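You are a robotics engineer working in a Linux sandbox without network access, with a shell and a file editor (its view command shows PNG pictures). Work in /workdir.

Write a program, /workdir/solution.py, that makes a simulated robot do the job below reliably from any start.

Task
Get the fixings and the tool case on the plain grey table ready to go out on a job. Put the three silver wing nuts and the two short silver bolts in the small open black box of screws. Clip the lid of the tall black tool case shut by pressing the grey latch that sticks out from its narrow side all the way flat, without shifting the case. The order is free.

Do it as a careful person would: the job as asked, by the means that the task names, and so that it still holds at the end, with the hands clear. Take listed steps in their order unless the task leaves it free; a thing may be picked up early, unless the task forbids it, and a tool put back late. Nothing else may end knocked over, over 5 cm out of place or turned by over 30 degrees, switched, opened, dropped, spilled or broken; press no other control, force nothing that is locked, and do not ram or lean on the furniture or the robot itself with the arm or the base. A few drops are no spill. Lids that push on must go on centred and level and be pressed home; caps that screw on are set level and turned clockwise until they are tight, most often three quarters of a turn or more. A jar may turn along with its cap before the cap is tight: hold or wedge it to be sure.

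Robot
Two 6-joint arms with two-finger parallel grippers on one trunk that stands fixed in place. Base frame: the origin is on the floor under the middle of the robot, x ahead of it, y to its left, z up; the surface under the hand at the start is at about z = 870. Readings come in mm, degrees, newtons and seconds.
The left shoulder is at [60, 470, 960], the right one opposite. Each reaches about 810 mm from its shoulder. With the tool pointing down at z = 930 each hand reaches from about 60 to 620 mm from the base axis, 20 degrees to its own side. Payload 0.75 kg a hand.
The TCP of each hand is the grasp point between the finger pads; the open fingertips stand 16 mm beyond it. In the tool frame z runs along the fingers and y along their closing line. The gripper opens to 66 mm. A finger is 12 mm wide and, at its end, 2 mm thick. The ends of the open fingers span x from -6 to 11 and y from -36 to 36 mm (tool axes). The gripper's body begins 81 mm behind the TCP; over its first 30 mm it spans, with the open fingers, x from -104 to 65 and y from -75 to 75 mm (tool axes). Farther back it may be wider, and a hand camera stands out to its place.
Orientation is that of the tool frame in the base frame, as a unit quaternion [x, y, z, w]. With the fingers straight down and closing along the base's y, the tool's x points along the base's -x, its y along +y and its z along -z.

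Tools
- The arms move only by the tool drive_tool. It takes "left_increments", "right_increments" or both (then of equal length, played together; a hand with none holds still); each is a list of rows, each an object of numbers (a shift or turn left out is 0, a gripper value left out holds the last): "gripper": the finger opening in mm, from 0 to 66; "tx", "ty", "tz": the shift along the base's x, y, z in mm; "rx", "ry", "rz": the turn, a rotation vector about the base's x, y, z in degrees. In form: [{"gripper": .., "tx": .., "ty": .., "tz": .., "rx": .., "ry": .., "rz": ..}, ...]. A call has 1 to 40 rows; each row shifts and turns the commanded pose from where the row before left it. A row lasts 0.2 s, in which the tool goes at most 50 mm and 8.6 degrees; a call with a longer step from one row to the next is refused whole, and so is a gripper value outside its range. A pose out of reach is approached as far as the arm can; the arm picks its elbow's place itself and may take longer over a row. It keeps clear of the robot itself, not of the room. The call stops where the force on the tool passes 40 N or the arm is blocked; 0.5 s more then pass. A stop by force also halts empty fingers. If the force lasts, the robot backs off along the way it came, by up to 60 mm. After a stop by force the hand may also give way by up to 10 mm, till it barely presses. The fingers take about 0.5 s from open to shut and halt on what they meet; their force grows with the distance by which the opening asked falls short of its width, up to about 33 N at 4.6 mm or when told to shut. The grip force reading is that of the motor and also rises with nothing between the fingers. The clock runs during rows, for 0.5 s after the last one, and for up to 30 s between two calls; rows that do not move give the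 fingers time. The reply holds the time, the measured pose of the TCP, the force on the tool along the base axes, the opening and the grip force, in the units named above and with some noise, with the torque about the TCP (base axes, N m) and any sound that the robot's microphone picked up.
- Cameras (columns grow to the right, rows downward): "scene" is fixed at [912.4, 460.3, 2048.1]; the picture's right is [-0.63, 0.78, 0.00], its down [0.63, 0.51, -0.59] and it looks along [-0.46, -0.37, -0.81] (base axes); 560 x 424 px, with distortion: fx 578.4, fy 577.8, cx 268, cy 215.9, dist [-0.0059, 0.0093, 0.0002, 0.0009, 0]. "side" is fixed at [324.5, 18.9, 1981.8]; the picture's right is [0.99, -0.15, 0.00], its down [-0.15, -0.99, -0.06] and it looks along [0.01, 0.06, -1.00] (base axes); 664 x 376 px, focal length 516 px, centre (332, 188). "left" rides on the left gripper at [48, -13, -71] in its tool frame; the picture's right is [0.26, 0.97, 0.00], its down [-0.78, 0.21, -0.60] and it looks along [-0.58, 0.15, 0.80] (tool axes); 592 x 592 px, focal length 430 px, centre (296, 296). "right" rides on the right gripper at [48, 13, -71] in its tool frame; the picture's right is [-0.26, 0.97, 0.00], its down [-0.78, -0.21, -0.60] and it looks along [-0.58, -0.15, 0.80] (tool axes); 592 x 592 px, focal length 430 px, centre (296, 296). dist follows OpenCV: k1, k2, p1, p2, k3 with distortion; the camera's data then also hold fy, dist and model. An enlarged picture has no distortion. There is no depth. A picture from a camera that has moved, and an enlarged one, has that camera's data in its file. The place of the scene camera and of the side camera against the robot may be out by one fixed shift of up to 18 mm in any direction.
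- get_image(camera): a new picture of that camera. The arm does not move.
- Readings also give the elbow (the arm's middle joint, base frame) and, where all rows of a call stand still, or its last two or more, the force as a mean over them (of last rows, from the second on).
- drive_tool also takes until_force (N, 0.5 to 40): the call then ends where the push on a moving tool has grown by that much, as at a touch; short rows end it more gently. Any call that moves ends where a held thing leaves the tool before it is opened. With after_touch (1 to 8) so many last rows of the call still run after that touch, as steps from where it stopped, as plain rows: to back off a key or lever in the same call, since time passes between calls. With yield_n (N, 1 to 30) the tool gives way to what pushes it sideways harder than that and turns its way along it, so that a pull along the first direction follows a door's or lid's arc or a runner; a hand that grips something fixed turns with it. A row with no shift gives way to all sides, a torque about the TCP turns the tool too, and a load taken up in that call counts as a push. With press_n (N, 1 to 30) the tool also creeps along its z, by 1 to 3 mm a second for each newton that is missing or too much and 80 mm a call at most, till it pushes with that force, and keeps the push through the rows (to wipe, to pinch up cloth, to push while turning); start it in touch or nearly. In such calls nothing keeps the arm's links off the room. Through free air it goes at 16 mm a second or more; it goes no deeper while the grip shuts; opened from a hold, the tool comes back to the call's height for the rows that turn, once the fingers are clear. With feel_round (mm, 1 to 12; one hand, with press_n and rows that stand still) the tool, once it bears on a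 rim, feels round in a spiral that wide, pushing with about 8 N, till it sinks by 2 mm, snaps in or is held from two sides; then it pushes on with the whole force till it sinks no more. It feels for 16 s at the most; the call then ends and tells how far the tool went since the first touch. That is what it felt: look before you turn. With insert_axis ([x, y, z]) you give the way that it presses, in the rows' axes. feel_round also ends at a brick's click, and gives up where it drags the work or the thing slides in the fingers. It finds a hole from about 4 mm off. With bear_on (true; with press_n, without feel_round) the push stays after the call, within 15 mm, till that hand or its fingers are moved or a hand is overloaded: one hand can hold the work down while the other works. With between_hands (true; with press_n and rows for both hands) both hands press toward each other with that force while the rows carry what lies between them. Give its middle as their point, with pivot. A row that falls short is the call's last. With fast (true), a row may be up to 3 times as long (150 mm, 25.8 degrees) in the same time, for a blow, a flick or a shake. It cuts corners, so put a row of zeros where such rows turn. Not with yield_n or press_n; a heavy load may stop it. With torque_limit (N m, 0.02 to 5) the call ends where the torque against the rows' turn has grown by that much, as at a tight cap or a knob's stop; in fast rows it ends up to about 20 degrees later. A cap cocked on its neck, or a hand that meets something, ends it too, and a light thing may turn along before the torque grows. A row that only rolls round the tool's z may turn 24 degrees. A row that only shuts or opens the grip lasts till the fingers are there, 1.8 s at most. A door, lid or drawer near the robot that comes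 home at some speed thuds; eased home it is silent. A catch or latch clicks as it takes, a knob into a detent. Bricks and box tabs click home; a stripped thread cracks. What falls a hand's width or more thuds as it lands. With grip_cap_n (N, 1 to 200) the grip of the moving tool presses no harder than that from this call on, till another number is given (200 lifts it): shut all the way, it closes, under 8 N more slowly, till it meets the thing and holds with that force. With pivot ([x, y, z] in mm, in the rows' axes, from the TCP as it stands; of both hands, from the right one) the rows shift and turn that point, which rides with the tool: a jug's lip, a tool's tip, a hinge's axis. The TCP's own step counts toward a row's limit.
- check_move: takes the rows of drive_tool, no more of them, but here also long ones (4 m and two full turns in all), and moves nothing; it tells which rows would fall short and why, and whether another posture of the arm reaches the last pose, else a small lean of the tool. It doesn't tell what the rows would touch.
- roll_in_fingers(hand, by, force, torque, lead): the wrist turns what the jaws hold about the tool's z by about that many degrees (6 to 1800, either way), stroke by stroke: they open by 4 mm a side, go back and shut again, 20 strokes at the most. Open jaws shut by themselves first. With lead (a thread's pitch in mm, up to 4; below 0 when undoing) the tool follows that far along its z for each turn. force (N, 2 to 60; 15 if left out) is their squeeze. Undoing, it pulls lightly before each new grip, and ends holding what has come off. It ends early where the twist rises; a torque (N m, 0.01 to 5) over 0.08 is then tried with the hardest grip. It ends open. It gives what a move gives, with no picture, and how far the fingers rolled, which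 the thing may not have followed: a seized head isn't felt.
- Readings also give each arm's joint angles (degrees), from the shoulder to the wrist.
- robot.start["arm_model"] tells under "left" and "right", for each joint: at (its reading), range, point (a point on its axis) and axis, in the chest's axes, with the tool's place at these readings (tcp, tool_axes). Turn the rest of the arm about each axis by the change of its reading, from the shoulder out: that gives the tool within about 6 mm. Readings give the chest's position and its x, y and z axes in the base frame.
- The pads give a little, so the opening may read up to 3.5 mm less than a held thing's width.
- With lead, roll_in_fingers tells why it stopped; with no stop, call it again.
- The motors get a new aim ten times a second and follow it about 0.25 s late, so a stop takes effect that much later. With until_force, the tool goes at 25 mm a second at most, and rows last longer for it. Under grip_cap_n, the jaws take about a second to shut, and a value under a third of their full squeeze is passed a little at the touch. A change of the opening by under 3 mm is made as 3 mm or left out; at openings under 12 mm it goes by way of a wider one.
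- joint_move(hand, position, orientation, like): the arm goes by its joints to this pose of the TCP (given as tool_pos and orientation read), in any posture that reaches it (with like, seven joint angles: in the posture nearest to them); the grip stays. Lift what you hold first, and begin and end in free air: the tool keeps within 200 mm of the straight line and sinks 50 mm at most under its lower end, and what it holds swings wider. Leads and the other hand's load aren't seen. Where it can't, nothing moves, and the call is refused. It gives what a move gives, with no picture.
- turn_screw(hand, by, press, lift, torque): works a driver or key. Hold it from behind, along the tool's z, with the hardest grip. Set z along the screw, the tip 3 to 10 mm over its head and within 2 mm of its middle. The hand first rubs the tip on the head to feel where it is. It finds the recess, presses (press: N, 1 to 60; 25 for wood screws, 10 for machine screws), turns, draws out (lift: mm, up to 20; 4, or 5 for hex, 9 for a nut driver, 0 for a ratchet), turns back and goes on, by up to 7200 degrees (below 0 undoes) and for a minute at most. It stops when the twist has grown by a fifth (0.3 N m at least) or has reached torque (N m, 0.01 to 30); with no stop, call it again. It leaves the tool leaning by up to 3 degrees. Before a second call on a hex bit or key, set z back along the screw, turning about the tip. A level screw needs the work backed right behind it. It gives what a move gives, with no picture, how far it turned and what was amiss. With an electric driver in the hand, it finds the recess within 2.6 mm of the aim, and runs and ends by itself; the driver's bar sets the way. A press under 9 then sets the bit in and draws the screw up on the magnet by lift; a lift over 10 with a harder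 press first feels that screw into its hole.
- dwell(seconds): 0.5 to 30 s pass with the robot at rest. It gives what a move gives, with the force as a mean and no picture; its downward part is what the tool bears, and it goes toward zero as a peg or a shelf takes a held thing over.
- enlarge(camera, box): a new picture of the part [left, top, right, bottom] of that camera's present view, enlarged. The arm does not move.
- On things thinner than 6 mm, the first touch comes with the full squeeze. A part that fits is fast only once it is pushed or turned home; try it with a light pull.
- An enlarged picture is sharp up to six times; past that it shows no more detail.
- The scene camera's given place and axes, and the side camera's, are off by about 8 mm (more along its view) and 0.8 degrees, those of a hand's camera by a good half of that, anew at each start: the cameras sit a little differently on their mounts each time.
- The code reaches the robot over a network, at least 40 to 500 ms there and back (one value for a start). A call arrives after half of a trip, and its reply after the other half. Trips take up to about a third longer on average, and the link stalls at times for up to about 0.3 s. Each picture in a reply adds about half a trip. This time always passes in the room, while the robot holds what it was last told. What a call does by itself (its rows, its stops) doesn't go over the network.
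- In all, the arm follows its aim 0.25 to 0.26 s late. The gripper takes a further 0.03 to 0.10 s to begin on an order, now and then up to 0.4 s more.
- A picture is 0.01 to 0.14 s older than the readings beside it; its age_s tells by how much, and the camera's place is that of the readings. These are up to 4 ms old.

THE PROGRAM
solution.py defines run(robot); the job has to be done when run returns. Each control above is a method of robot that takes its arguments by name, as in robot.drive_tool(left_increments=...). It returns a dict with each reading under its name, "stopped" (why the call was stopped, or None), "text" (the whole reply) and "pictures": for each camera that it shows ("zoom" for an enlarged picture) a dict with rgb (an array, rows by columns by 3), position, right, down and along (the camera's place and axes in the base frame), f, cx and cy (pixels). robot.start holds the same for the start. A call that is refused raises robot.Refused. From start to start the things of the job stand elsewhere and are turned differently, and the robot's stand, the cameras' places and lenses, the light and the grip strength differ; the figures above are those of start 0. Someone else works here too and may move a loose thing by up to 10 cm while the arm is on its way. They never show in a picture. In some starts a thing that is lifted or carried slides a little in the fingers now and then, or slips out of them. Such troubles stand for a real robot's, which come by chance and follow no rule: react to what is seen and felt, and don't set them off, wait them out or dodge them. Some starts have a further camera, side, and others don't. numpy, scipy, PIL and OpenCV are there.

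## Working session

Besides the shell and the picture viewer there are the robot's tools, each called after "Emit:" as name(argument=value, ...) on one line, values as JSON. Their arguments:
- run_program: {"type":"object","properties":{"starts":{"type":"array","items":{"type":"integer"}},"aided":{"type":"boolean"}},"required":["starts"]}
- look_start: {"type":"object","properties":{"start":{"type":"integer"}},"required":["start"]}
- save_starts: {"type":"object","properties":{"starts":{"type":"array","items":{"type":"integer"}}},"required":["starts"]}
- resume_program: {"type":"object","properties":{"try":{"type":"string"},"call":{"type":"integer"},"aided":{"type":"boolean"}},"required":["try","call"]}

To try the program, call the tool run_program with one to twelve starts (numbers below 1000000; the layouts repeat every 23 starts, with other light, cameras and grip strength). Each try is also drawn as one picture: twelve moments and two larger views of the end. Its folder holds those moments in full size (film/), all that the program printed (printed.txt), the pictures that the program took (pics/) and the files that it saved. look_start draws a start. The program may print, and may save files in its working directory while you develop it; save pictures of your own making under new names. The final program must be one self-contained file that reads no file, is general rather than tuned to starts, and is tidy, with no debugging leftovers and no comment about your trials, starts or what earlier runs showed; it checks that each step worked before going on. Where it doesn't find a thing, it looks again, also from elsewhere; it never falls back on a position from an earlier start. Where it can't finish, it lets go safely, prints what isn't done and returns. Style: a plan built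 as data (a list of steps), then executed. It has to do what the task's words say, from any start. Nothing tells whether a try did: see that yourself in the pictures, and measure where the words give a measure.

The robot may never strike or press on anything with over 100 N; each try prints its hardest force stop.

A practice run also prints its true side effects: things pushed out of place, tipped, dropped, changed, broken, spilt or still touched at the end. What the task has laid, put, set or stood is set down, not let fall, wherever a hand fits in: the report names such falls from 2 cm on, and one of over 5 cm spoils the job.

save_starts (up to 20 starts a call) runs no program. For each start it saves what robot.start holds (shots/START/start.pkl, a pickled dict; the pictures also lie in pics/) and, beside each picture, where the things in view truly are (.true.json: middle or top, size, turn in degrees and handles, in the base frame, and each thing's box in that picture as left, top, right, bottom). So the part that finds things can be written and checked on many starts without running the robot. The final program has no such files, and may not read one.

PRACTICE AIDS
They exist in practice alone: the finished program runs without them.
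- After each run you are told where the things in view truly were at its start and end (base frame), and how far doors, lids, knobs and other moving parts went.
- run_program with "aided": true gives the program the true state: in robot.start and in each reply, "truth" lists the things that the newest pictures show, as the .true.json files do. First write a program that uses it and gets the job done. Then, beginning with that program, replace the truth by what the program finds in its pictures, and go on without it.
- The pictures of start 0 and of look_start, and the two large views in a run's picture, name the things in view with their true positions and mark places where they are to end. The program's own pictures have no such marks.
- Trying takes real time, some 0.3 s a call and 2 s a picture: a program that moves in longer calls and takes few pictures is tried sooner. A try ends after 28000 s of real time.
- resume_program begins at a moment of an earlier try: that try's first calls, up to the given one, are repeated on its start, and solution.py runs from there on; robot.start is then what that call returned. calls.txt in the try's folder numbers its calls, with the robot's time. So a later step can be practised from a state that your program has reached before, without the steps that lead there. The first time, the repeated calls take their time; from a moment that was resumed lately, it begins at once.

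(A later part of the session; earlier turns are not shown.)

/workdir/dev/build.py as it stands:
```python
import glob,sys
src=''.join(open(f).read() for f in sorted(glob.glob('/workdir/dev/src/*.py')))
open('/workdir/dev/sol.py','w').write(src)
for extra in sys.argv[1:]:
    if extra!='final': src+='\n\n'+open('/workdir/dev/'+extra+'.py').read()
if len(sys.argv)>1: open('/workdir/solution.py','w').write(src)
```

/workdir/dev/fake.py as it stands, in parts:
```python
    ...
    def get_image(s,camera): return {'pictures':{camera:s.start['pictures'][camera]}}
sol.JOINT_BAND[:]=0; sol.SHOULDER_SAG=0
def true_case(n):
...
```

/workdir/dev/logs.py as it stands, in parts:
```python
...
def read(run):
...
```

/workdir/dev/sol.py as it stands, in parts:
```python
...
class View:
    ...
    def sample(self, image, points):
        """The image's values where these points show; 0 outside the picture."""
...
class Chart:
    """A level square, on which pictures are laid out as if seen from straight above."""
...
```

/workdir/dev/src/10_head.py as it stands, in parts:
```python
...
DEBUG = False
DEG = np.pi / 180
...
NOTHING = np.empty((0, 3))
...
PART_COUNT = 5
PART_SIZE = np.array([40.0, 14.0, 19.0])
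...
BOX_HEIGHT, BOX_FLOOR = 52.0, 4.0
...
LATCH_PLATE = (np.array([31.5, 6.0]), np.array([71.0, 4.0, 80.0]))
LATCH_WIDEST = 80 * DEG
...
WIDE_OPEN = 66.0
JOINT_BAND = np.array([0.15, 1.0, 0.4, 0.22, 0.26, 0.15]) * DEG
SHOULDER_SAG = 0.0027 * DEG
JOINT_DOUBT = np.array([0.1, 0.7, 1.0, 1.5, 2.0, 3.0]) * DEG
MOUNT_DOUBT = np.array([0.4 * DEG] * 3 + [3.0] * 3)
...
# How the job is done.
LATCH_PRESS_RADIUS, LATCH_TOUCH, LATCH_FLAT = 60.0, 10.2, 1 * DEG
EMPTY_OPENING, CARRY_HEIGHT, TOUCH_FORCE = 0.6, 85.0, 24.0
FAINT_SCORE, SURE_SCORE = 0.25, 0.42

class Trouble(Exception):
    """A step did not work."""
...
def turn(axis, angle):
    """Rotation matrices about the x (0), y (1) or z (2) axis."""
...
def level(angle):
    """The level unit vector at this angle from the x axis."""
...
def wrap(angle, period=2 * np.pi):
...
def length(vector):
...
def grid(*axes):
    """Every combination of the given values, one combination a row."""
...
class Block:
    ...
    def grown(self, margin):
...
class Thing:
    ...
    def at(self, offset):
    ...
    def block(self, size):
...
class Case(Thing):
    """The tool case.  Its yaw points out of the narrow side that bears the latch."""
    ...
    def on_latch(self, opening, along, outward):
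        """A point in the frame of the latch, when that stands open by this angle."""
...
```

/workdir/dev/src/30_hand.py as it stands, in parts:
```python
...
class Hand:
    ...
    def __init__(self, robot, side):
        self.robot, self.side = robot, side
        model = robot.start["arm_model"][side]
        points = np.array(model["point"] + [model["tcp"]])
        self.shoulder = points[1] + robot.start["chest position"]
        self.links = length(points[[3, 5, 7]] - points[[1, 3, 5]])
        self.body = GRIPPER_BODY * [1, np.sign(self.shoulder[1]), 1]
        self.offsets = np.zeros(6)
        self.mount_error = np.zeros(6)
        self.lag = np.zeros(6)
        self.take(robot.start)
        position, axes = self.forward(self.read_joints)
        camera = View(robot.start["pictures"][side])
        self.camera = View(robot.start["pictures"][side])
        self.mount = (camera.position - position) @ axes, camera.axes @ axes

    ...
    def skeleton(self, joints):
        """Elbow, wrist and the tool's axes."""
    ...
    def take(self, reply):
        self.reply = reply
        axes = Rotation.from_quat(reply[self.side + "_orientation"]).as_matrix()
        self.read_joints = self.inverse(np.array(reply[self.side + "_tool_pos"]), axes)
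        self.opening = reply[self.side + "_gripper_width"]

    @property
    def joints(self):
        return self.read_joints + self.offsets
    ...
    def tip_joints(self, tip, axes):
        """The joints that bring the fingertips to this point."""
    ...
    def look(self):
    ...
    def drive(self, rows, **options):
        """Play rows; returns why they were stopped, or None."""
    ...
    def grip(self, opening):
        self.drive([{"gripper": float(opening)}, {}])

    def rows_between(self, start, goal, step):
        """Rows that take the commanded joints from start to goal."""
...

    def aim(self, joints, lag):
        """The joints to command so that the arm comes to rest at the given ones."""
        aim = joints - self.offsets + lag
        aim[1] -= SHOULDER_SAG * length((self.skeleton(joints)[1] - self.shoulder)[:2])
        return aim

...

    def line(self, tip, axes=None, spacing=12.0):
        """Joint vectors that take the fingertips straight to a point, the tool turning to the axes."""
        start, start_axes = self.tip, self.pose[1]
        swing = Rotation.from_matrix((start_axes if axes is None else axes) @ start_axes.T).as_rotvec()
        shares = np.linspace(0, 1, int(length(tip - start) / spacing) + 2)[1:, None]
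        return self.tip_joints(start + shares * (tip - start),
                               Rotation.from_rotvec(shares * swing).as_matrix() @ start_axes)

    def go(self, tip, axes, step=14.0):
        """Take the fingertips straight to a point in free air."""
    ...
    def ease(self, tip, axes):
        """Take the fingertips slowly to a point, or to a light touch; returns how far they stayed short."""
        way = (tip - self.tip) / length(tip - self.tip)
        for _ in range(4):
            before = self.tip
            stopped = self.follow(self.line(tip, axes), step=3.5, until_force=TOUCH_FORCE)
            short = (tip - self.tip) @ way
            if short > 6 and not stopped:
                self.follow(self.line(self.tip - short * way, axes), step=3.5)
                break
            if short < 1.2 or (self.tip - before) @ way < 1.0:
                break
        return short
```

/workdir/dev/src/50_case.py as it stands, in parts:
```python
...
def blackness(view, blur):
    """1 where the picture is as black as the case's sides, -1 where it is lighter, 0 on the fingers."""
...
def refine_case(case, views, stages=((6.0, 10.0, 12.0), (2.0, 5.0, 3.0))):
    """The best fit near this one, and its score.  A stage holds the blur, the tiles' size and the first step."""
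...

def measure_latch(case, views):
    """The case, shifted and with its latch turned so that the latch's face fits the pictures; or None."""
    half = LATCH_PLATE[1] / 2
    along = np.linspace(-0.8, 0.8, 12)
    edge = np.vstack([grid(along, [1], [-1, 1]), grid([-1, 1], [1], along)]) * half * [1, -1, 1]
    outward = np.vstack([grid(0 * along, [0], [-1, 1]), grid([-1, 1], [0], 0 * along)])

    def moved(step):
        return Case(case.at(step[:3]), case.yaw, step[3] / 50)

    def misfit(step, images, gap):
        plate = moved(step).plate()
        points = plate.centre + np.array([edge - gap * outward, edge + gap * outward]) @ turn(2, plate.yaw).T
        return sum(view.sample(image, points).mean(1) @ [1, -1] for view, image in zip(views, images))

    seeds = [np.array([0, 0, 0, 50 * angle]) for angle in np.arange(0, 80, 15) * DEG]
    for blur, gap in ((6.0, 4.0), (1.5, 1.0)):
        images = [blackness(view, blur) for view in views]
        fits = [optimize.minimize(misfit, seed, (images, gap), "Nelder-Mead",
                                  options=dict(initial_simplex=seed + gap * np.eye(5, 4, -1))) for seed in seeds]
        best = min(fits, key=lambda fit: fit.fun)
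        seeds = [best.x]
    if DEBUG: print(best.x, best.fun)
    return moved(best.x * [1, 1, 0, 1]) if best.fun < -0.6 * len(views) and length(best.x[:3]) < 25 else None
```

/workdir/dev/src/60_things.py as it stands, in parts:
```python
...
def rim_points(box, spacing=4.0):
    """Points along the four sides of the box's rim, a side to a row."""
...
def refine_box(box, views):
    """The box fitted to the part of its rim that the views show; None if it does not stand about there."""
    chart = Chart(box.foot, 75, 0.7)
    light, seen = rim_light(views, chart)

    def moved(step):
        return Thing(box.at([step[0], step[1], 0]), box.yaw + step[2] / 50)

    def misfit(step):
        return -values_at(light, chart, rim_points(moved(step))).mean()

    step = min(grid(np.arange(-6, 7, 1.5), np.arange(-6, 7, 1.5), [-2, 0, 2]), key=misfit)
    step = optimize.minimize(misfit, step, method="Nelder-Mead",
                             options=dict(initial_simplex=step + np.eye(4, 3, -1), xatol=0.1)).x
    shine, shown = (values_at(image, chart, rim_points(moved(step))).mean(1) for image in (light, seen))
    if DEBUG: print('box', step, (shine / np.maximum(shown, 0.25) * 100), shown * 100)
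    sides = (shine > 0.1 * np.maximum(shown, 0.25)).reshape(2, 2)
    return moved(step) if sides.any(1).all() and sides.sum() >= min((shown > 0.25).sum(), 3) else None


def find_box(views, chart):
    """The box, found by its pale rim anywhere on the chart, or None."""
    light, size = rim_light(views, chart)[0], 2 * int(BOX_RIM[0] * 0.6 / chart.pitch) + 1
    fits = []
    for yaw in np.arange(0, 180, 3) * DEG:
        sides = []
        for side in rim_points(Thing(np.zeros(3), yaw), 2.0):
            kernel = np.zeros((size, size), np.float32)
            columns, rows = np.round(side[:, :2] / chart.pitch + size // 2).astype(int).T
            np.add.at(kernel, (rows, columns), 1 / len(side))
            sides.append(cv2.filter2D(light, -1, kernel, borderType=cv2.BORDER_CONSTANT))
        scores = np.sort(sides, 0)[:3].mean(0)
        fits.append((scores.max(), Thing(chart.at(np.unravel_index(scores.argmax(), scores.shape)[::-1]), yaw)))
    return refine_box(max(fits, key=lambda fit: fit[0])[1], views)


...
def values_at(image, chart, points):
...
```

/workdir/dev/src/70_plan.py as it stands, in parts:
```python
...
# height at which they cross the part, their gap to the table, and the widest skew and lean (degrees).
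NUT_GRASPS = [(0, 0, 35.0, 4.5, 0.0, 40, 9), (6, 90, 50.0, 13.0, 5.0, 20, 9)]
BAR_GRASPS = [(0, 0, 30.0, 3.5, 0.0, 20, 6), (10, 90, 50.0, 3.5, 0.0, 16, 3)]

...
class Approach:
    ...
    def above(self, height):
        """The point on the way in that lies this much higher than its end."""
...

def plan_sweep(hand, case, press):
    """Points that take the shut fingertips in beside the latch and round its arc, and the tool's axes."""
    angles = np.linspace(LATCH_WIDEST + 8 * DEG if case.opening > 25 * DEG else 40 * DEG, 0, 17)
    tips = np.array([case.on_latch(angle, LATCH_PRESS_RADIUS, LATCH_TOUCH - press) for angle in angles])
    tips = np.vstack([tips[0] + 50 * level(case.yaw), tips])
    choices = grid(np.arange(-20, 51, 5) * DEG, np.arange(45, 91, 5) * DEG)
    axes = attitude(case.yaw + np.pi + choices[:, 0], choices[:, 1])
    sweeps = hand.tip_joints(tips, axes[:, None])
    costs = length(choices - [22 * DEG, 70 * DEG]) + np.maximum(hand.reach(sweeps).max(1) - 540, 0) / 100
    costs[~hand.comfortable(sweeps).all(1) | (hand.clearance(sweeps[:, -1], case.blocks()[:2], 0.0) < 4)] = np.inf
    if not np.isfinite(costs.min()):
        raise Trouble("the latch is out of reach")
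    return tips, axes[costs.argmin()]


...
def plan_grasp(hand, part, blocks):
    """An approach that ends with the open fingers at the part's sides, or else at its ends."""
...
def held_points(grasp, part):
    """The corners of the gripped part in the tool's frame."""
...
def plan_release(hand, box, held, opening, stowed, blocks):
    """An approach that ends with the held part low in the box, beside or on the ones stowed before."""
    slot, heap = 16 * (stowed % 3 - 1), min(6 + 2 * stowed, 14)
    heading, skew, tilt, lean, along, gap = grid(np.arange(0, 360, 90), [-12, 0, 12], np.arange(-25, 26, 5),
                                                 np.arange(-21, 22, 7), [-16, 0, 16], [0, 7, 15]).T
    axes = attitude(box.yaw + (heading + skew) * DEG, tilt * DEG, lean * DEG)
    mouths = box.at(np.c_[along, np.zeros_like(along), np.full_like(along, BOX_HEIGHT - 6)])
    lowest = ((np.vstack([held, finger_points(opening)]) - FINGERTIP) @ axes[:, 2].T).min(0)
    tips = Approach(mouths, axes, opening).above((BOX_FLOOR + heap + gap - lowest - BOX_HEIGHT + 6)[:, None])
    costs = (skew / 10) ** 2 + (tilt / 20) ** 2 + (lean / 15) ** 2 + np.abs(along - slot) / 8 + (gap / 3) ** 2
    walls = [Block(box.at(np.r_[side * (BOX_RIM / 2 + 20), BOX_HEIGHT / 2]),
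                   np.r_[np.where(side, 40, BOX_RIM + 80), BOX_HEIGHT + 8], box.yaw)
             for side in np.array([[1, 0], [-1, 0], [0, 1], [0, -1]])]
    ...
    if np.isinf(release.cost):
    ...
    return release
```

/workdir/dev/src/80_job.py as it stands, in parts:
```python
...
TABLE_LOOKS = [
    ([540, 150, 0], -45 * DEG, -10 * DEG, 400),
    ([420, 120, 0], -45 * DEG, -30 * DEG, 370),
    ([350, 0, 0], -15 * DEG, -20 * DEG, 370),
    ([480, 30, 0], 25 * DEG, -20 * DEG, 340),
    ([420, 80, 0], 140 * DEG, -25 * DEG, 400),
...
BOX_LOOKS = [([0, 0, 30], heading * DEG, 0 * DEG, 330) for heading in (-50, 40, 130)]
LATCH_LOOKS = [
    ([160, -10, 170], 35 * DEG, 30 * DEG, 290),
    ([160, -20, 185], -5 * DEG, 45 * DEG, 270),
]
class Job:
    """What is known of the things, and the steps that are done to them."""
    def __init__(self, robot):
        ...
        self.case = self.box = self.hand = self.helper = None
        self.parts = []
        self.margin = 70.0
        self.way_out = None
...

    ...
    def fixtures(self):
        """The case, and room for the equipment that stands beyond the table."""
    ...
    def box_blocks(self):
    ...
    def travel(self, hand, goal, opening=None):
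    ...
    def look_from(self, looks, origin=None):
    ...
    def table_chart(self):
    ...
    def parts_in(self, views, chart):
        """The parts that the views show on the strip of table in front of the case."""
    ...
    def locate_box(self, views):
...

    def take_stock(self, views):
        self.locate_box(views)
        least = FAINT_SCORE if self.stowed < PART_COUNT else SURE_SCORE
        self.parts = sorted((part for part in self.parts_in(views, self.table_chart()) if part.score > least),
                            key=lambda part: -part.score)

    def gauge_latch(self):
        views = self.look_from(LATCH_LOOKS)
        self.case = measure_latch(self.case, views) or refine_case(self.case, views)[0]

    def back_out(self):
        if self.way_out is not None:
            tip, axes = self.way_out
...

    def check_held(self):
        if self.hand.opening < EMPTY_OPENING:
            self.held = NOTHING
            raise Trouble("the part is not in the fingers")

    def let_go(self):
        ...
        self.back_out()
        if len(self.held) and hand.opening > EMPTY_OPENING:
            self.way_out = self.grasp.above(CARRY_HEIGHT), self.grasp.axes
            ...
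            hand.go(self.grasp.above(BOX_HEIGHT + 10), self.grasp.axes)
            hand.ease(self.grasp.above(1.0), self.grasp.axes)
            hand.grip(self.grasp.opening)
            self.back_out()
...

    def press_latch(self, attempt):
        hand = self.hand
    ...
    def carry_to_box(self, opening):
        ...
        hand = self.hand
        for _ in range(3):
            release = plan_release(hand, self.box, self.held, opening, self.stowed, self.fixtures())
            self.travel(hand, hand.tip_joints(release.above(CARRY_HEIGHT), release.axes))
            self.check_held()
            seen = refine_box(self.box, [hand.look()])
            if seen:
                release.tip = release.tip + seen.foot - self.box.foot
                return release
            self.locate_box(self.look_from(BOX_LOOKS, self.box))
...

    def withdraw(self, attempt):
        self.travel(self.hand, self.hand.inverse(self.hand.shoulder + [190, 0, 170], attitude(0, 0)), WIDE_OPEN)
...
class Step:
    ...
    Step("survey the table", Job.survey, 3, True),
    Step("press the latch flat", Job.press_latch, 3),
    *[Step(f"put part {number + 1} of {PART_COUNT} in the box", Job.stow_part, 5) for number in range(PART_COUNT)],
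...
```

View /workdir/view/a.png

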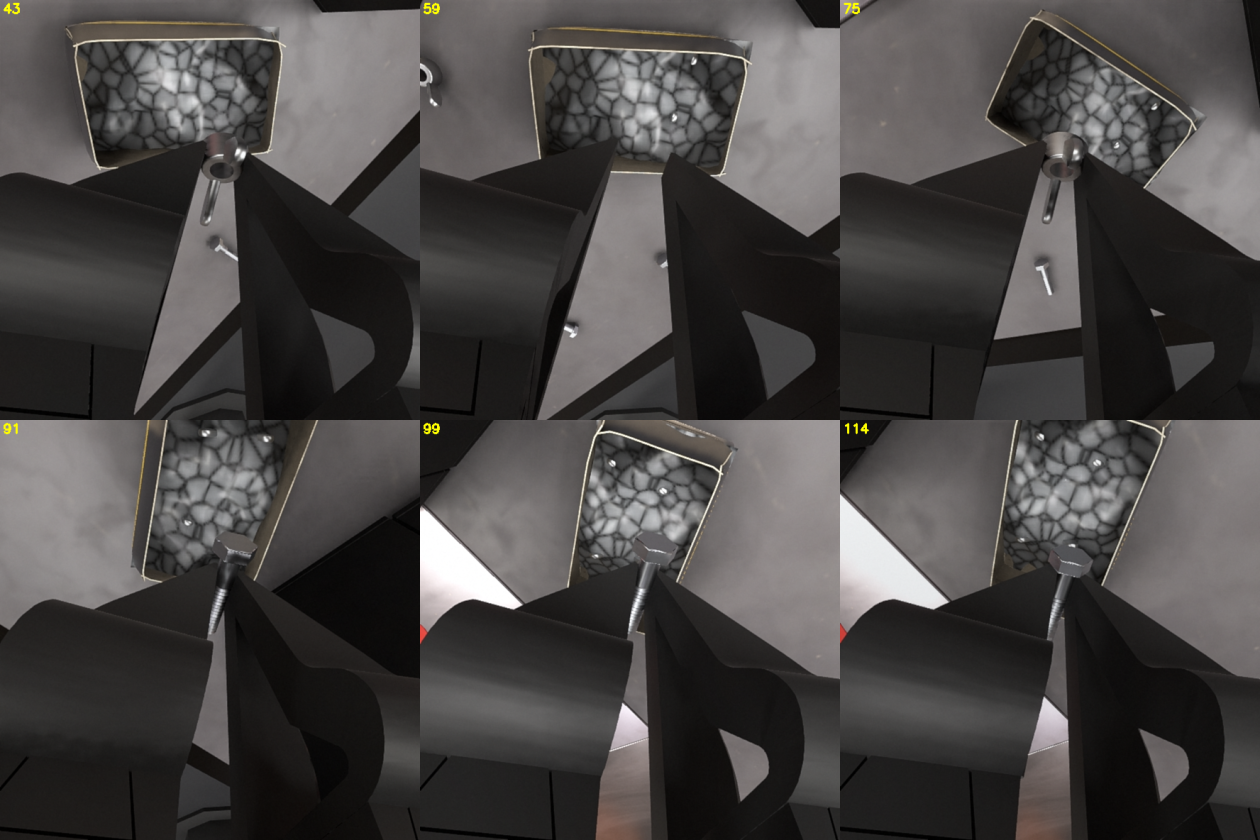

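```bash
cd /workdir/dev; cat ed.py; cp -r src src_012; cat > e1.py <<'E'
from ed import *
import re
def rd(f): return open('src/'+f).read()
def wr(f,s): open('src/'+f,'w').write(s)
def rep(f,a,b):
    s=rd(f); assert s.count(a)==1,(f,a,s.count(a)); wr(f,s.replace(a,b))
def cut(f,a,b,new):
    s=rd(f); i=s.index(a); j=s.index(b,i) if b else len(s); wr(f,s[:i]+new+s[j:])
# ---- head
cut('10_head.py','JOINT_BAND =','JOINT_DOUBT','''JOINT_BAND = np.array([0.18, 0.42, 0.48, 0.28, 0.27, 0.26]) * DEG
BAND_PER_REACH = np.array([0, 0.0015, 0, 0, 0, 0]) * DEG
SAG_PER_REACH = np.array([0, 0.0029, 0, 0, 0, 0]) * DEG
FRICTION_FORCE, STIFFNESS = 8.0, 2.5
''')
cut('10_head.py','LATCH_PRESS_RADIUS','FAINT_SCORE','''LATCH_PRESS_RADIUS, LATCH_TOUCH = 60.0, 9.0
LATCH_AJAR, LATCH_FLAT = 25 * DEG, 3.5 * DEG
EMPTY_OPENING, HOLDING_FORCE, TOUCH_FORCE = 0.6, 8.0, 24.0
CARRY_HEIGHT = 85.0
''')
# ---- hand
rep('30_hand.py','self.lag = np.zeros(6)\n','self.leads = np.zeros(6)\n')
rep('30_hand.py','''        self.opening = reply[self.side + "_gripper_width"]
''','''        self.opening = reply[self.side + "_gripper_width"]
        self.holding = self.opening > EMPTY_OPENING and reply[self.side + "_gripper_force"] > HOLDING_FORCE
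        self.pressure = max(reply[self.side + "_wrist_force"][2] - FRICTION_FORCE, 0.0)
''')
rep('30_hand.py','''        self.drive([{"gripper": float(opening)}, {}])
''','''        if all(self.drive([{"gripper": float(opening)}, {}]) for _ in range(3)):
            raise Trouble("the fingers are stuck")
''')
cut('30_hand.py','    def aim(','    def line(','''    def aim(self, joints, leads):
        """The joints to command so that the arm rests at the given ones, having come in these directions."""
        reach = length((self.skeleton(joints)[1] - self.shoulder)[:2])
        return joints - self.offsets + leads * (JOINT_BAND + BAND_PER_REACH * reach) - SAG_PER_REACH * reach

    def follow(self, path, step=32.0, opening=None, **options):
        """Go through a list of joint vectors, leading each joint by its friction band."""
        joints, leads, rows = self.joints, self.leads, []
        for goal in path:
            moves = np.abs(goal - joints) > 0.05 * DEG
            goal, new_leads = np.where(moves, goal, joints), np.where(moves, np.sign(goal - joints), leads)
            if not rows:
                rows, leads = self.rows_between(self.aim(joints, leads), self.aim(joints, new_leads), 15.0), new_leads
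            rows += self.rows_between(self.aim(joints, leads), self.aim(goal, new_leads), step)
            joints, leads = goal, new_leads
        if opening is not None:
            rows[0]["gripper"] = float(opening)
        stopped = self.drive(rows, **options)
        if not stopped:
            self.leads = leads
        return stopped

    def relax(self):
        """Take the push off the joints and off what the fingers stand on, without moving."""
        rows = self.rows_between(self.aim(self.joints, self.leads), self.aim(self.joints, 0), 40.0)
        rows[0]["tz"] += min(self.pressure / STIFFNESS, 5.0)
        self.leads = np.zeros(6)
        self.drive(rows)

''')
cut('30_hand.py','        for _ in range(4):\n            before',None,'''        for _ in range(3):
            before = self.tip
            self.follow(self.line(tip, axes), step=3.5, until_force=TOUCH_FORCE)
            short = (tip - self.tip) @ way
            if short < 1.2 or self.pressure > 4 or (self.tip - before) @ way < 1.0:
                break
        return short
''')
# ---- latch
cut('50_case.py','def measure_latch',None,'''def measure_latch(case, views):
    """The case, shifted and with its latch turned so that the latch's outline fits the pictures; or None."""
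    along = np.linspace(-0.8, 0.8, 12)
    outward = np.vstack([grid(0 * along, [0], [-1, 1]), grid([-1, 1], [0], 0 * along)])
    front = np.vstack([grid(along, [-1], [-1, 1]), grid([-1, 1], [-1], along)]) * LATCH_PLATE[1] / 2

    def moved(step):
        return Case(case.at(step[:3]), case.yaw, step[3] / 50)

    def misfit(step, images, gap):
        plate, total = moved(step).plate(), 0.0
        axes = turn(2, plate.yaw)
        for view, image in zip(views, images):
            side_shows = (((view.position - plate.centre) @ axes - front) * outward).sum(1, keepdims=True) > 0
            edge = np.where(side_shows, front * [1, -1, 1], front)
            points = plate.centre + np.array([edge - gap * outward, edge + gap * outward]) @ axes.T
            total += view.sample(image, points).mean(1) @ [1, -1]
        return total

    seeds = [np.array([0, 0, 0, 50 * angle]) for angle in np.arange(0, 80, 15) * DEG]
    for blur, gap in ((6.0, 4.0), (1.5, 1.0)):
        images = [blackness(view, blur) for view in views]
        fits = [optimize.minimize(misfit, seed, (images, gap), "Nelder-Mead",
                                  options=dict(initial_simplex=seed + gap * np.eye(5, 4, -1))) for seed in seeds]
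        best = min(fits, key=lambda fit: fit.fun)
        seeds = [best.x]
    if DEBUG: print(best.x, best.fun)
    return moved(best.x * [1, 1, 0, 1]) if best.fun < -0.6 * len(views) and length(best.x[:3]) < 25 else None
''')
# ---- box
rep('60_things.py','''        return -values_at(light, chart, rim_points(moved(step))).mean()
''','''        return 4e-4 * step @ step - values_at(light, chart, rim_points(moved(step))).mean()
''')
cut('60_things.py','    sides = (shine >','def find_box','''    sides_fit = (shine > 0.1 * np.maximum(shown, 0.25)).sum()
    return moved(step) if sides_fit >= np.clip((shown > 0.25).sum(), 2, 3) and length(step) < 8 else None


''')
# ---- plans
rep('70_plan.py','(0, 0, 35.0, 4.5, 0.0, 40, 9)','(0, 0, 35.0, 4.5, -0.5, 40, 9)')
rep('70_plan.py','[(0, 0, 30.0, 3.5, 0.0, 20, 6), (10, 90, 50.0, 3.5, 0.0, 16, 3)]','[(0, 0, 30.0, 3.5, -1.5, 20, 6), (10, 90, 50.0, 3.5, -1.5, 16, 3)]')
cut('70_plan.py','def plan_sweep','    tips = np.vstack([tips[0]','''def plan_sweep(hand, case, end, press):
    """Points that take the shut fingertips in beside the latch and round its arc, and the tool's axes."""
    start = LATCH_WIDEST + 8 * DEG if case.opening > 50 * DEG else case.opening + 14 * DEG
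    tips = np.array([case.on_latch(angle, LATCH_PRESS_RADIUS, LATCH_TOUCH - press)
                     for angle in np.linspace(start, end, 2 + int(abs(start - end) / (6 * DEG)))])
''')
rep('70_plan.py','slot, heap = 16 * (stowed % 3 - 1), min(6 + 2 * stowed, 14)','slot, heap = 18 * (stowed % 3 - 1), 14 if stowed else 6')
rep('70_plan.py','[-16, 0, 16], [0, 7, 15]','[-18, 0, 18], [0, 7, 15]')
# ---- job
rep('80_job.py','''        self.parts = []
        self.margin''','''        self.parts, self.tried = [], []
        self.margin''')
cut('80_job.py','    def take_stock','    def back_out','''    def take_stock(self, views):
        self.locate_box(views)
        least = FAINT_SCORE if self.stowed < PART_COUNT else SURE_SCORE
        self.parts = sorted((part for part in self.parts_in(views, self.table_chart()) if part.score > least),
                            key=self.promise, reverse=True)

    def promise(self, part):
        """Sure parts go first, bolts before nuts since they lie flatter, and places tried before go last."""
        tries = sum(length(foot - part.foot) < 10 for foot in self.tried)
        return (part.score + 0.5 * (part.score > SURE_SCORE and not part.upright_nut)) * 0.65 ** tries

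''')
rep('80_job.py','''        if self.hand.opening < EMPTY_OPENING:
''','''        if not self.hand.holding:
''')
rep('80_job.py','if len(self.held) and hand.opening > EMPTY_OPENING:','if len(self.held) and hand.holding:')
rep('80_job.py','''            hand.ease(self.grasp.above(1.0), self.grasp.axes)
''','''            hand.ease(self.grasp.above(4.0), self.grasp.axes)
''')
cut('80_job.py','    def press_latch','    def withdraw','''    def sweep_latch(self, end, press):
        hand = self.hand
        tips, axes = plan_sweep(hand, self.case, end, press)
        self.travel(hand, hand.tip_joints(tips[0], axes), 0.0)
        outward = level(self.case.yaw)
        self.way_out = tips[0], axes
        hand.go(tips[1], axes)
        self.way_out = (tips[1] + tips[-1]) / 2 + 60 * outward, axes
        for stretch in np.split(tips[2:], [-2]):
            if len(stretch) and hand.follow(hand.tip_joints(stretch, axes), step=5.0):
                raise Trouble("the latch does not give")
        self.case.opening = end
        self.way_out = tips[-1] + 60 * outward, axes
        self.back_out()

    def gauge_latch(self):
        views = self.look_from(LATCH_LOOKS)
        self.case = measure_latch(self.case, views) or refine_case(self.case, views)[0]

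    def swing_latch(self, attempt):
        """Swing the latch until its face shows against the case, where it can be measured closely."""
        self.sweep_latch(LATCH_AJAR, 2.0 * attempt)
        self.gauge_latch()
        if self.case.opening > 2 * LATCH_AJAR:
            raise Trouble("the latch still stands wide open")

    def press_latch(self, attempt):
        self.sweep_latch(0.0, 1.5 * attempt)
        self.gauge_latch()
        if self.case.opening > LATCH_FLAT:
            raise Trouble("the latch is not flat")

    def pick(self, part, trusted):
        hand = self.hand
        self.tried.append(part.foot)
        loose = self.box_blocks() + [other.block(PART_SIZE) for other in self.parts[:PART_COUNT - self.stowed - 1]]
        grasp = plan_grasp(hand, part, loose + [block.grown(3) for block in self.fixtures()])
        self.travel(hand, hand.tip_joints(grasp.above(CARRY_HEIGHT), grasp.axes), grasp.opening)
        self.way_out = grasp.above(CARRY_HEIGHT), grasp.axes
        hand.go(grasp.above(BOX_HEIGHT + 12), grasp.axes)
        near = [seen for seen in self.parts_in([hand.look()], Chart(part.foot, 60, 0.5))
                if length(seen.foot - part.foot) < 8 and abs(wrap(seen.yaw - part.yaw, np.pi)) < 20 * DEG]
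        if near:
            grasp.tip = grasp.tip + near[0].foot - part.foot
            part.foot = near[0].foot
        elif not trusted:
            raise Trouble("the part is no longer where it was seen")
        hand.go(grasp.above(28), grasp.axes, step=8.0)
        if hand.ease(grasp.tip, grasp.axes) > 6:
            raise Trouble("the fingers did not get down to the table")
        hand.relax()
        hand.grip(0)
        self.grasp, self.held = grasp, held_points(grasp, part)
        self.check_held()
        self.back_out()
        self.check_held()

    def carry_to_box(self, opening):
        """Bring the part just over the box, and see that this still stands there; returns the way in."""
        hand = self.hand
        for _ in range(3):
            release = plan_release(hand, self.box, self.held, opening, self.stowed, self.fixtures())
            self.travel(hand, hand.tip_joints(release.above(CARRY_HEIGHT), release.axes))
            self.check_held()
            self.way_out = release.above(CARRY_HEIGHT), release.axes
            hand.go(release.above(BOX_HEIGHT + 8), release.axes, step=8.0)
            seen = refine_box(self.box, [hand.look()])
            if seen:
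                release.tip = release.tip + seen.foot - self.box.foot
                return release
            self.back_out()
            self.locate_box(self.look_from(BOX_LOOKS, self.box))
        raise Trouble("the box was not seen under the hand")

    def put_in_box(self):
        hand = self.hand
        release = self.carry_to_box(max(hand.opening + 8, 14.0))
        self.check_held()
        if hand.ease(release.above(24), release.axes) > 6:
            raise Trouble("the part did not get into the box")
        if hand.ease(release.tip, release.axes) > 3:
            hand.go(hand.tip - 4 * release.axes[:, 2], release.axes, step=8.0)
        hand.grip(release.opening)
        hand.go(release.above(26), release.axes, step=8.0)
        hand.grip(0)
        if hand.holding:
            raise Trouble("the part stayed in the fingers")
        self.held = NOTHING
        self.back_out()
        if not refine_box(self.box, [hand.look()]):
            raise Trouble("the box is not where the part was put")
        self.stowed += 1

    def stow_part(self, attempt):
        fresh = attempt > 0 or not self.parts
        if fresh:
            self.take_stock(self.look_from(TABLE_LOOKS))
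        if not self.parts:
            raise Trouble("no more wing nuts or bolts were seen on the table")
        self.pick(self.parts.pop(0), fresh)
        self.put_in_box()

    def check_table(self, attempt):
        self.take_stock(self.look_from(TABLE_LOOKS))
        if self.parts:
            self.pick(self.parts.pop(0), True)
            self.put_in_box()
            raise Trouble("a part was still on the table")

''')
rep('80_job.py','''    Step("press the latch flat"''','''    Step("swing the latch most of the way", Job.swing_latch, 2),
    Step("press the latch flat"''')
E
python3 e1.py && sed -i 's/^sol.JOINT_BAND\[:\]=0; sol.SHOULDER_SAG=0/sol.JOINT_BAND[:]=0; sol.BAND_PER_REACH[:]=0; sol.SAG_PER_REACH[:]=0/' fake.py && python3 build.py devtail exp_full && cat t_plan.py
```

```text
def sub(f,a,b,n=1):
    s=open('/workdir/dev/src/'+f).read(); assert s.count(a)>=1,(f,a); open('/workdir/dev/src/'+f,'w').write(s.replace(a,b,n))
def between(f,a,b,new):
    s=open('/workdir/dev/src/'+f).read(); i=s.index(a); j=s.index(b,i) if b else len(s); open('/workdir/dev/src/'+f,'w').write(s[:i]+new+s[j:])
from fake import *
import time,sys
np.set_printoptions(precision=0,suppress=True,linewidth=200)
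def ang(a): return 'h%4.0f t%3.0f l%3.0f'%(bearing(a[:,1])/DEG-90,wrap(np.arctan2(-a[2,0],-(a[2,2]**2+a[2,1]**2)**.5)*-1+np.pi)/DEG,np.arctan2(a[2,1],-a[2,2])/DEG)
for n in [int(a) for a in sys.argv[1:]] or range(23):
    f=Fake(n); j=Job(f); j.hand=h=Hand(f,'left'); j.case=true_case(n); j.box=true_box(n); j.margin=25; P=true_parts(n); t0=time.time()
    for p in P:
        if not p.upright_nut: p.yaw=(10 if p.foot[1]-j.case.foot[1]<400 else -8)*DEG
    tips,a=plan_sweep(h,j.case,0.5); j.case.opening=0.; out=[]; sol.DEBUG=len(sys.argv)>1
    box=j.box
    walls = [Block(box.at(np.r_[side * (BOX_RIM / 2 + 20), BOX_HEIGHT / 2]), np.r_[np.where(side, 40, BOX_RIM + 80), BOX_HEIGHT + 8], box.yaw) for side in np.array([[1, 0], [-1, 0], [0, 1], [0, -1]])]
    rel=[]
    for k,p in enumerate(P):
        bl=j.fixtures()+j.box_blocks()+[o.block(PART_SIZE) for o in P if o is not p]
        try:
            g=plan_grasp(h,p,[b.grown(3) for b in bl[:5]]+bl[5:]); q=h.tip_joints(g.tip,g.axes); c=h.clearance(q,bl,g.opening); j.held=NOTHING; j.travel(h,h.tip_joints(g.above(85),g.axes),g.opening)
            j.held=held_points(g,p); op=50. if g.opening>45 else 22. if p.upright_nut else 17.; f.drive_tool(left_increments=[{'gripper':op-10}]); h.take(f.r)
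            r=plan_release(h,j.box,j.held,op,k,j.fixtures()); j.travel(h,h.tip_joints(r.above(85),r.axes))
            sk=wrap(bearing(g.axes[:,1])-np.pi/2-p.yaw,np.pi)/DEG
            if c<12 or abs(sk)>22 or h.reach(q)>570 or abs(g.axes[2,1])>0.1: out.append('[%d %s sk%.0f c%.0f r%.0f]'%(k,ang(g.axes),sk,c,h.reach(q)))
            cr=min(h.clearance(h.tip_joints(r.above(z),r.axes),walls,op,j.held) for z in (0,10,20,32,45)); gap=(r.tip+(j.held-FINGERTIP)@r.axes.T)[:,2].min()-874
            rel.append('%.0f/%.0f/%.0f'%(cr,gap,(r.above(40)-box.foot)@level(box.yaw)))
        except Trouble as e: out.append('[%d FAIL %s]'%(k,e))
        if sol.DEBUG: print()
    print(n,'%.0fs'%(time.time()-t0),*out,'| rel',*rel)
```

```bash
cd /workdir/dev; cat > ed.py <<'E'
def rd(f): return open('/workdir/dev/src/'+f).read()
def wr(f,s): open('/workdir/dev/src/'+f,'w').write(s)
def rep(f,a,b):
    s=rd(f); assert s.count(a)==1,(f,a,s.count(a)); wr(f,s.replace(a,b))
def cut(f,a,b,new):
    s=rd(f); i=s.index(a); j=s.index(b,i) if b else len(s); wr(f,s[:i]+new+s[j:])
E
cat > e2.py <<'E'
from ed import *
rep('80_job.py','''        if hand.ease(release.above(24), release.axes) > 6:
            raise Trouble("the part did not get into the box")
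''','''        if any(hand.ease(release.above(height), release.axes) > 6 for height in (46, 22)):
            raise Trouble("the part did not get into the box")
''')
rep('80_job.py','''        if not refine_box(self.box, [hand.look()]):
            raise Trouble("the box is not where the part was put")
        self.stowed += 1
''','''        if not refine_box(self.box, [hand.look()]):
            place = self.box.foot
            self.locate_box(self.look_from(BOX_LOOKS, self.box))
            if length(self.box.foot - place) > 15:
                raise Trouble("the box is not where the part was put")
        self.stowed += 1
''')
E
python3 e2.py; sed -i 's/plan_sweep(h,j.case,0.5)/plan_sweep(h,j.case,0.,0.5)/' t_plan.py; python3 build.py devtail exp_full; (python3 t_plan.py $(seq 0 11) > a.txt &  python3 t_plan.py $(seq 12 22) > b.txt; wait); cat a.txt b.txt | cut -c1-220
```

```text
0 5s | rel 4/6/-17 7/14/0 4/14/18 5/14/-18 7/14/0





1 5s | rel 4/6/-18 7/14/0 5/14/16 7/16/-16 7/14/0





2 6s | rel 4/6/-17 7/16/-4 5/14/16 5/14/-18 5/15/-2





3 5s [2 h -30 t 39 l  0 sk-80 c2 r578] | rel 5/6/-15 7/15/2 8/14/3 7/17/-14 7/16/2





4 5s | rel 5/8/-14 5/14/7 5/14/23 5/16/-12 5/14/8





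5 6s | rel 4/6/-17 4/14/-0 5/14/18 7/16/-16 7/16/0





6 6s | rel 4/6/-17 7/16/-4 4/14/15 5/15/-20 7/17/-4





7 5s [2 h -67 t 39 l  0 sk-30 c11 r548] | rel 4/6/-17 7/14/-2 5/14/15 6/16/-18 7/16/-2





8 5s [2 h-200 t-30 l  0 sk-30 c19 r541] | rel 5/7/-2 5/14/-5 5/14/11 5/14/-22 7/16/-2





9 6s | rel 4/9/-15 5/16/4 3/14/18 5/17/-12 5/14/9





10 6s [4 h-165 t-12 l  0 sk5 c11 r483] | rel 5/6/-17 4/14/3 5/14/18 7/16/-16 5/14/2





11 6s | rel 4/6/-18 7/15/-2 6/14/14 5/14/-18 7/16/-2





12 5s [2 h  82 t-18 l -9 sk33 c8 r582] | rel 5/7/-16 4/14/5 5/14/25 7/17/-14 6/14/4





13 5s | rel 5/6/-17 7/14/0 3/14/18 7/16/-16 5/14/0





14 9s [0 h-227 t-36 l  0 sk20 c11 r413] [2 h-252 t -6 l  0 sk10 c10 r512] | rel 5/6/-15 4/14/0 4/14/15 4/16/-18 4/16/-0





15 7s [1 h-232 t-39 l  0 sk40 c12 r449] | rel 5/7/-2 7/14/-7 4/14/12 5/15/-20 7/16/-2





16 9s [1 h-191 t-21 l  0 sk-85 c15 r540] [2 h-179 t-15 l  0 sk10 c8 r572] | rel 5/6/-17 9/14/0 4/14/18 5/14/-16 6/14/2





17 6s | rel 4/6/-17 7/14/-2 3/14/18 7/16/-18 5/14/-0





18 6s [2 h   2 t 30 l -6 sk-43 c19 r584] | rel 4/6/-17 7/14/-4 6/14/15 6/16/-18 5/14/-2





19 8s | rel 3/14/-6 4/15/-7 1/14/14 3/17/-18 3/17/-0





20 10s [2 h -17 t 21 l  0 sk0 c12 r525] | rel 3/6/1 2/14/-0 3/14/10 4/16/-18 4/16/0





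21 6s [2 h  21 t 33 l  0 sk-40 c23 r578] | rel 5/6/-17 7/15/-2 6/14/15 6/16/-18 7/16/-2





22 6s [2 h-225 t-42 l -3 sk-28 c8 r480] | rel 4/6/-17 7/14/0 7/14/15 7/16/-16 7/16/0
```

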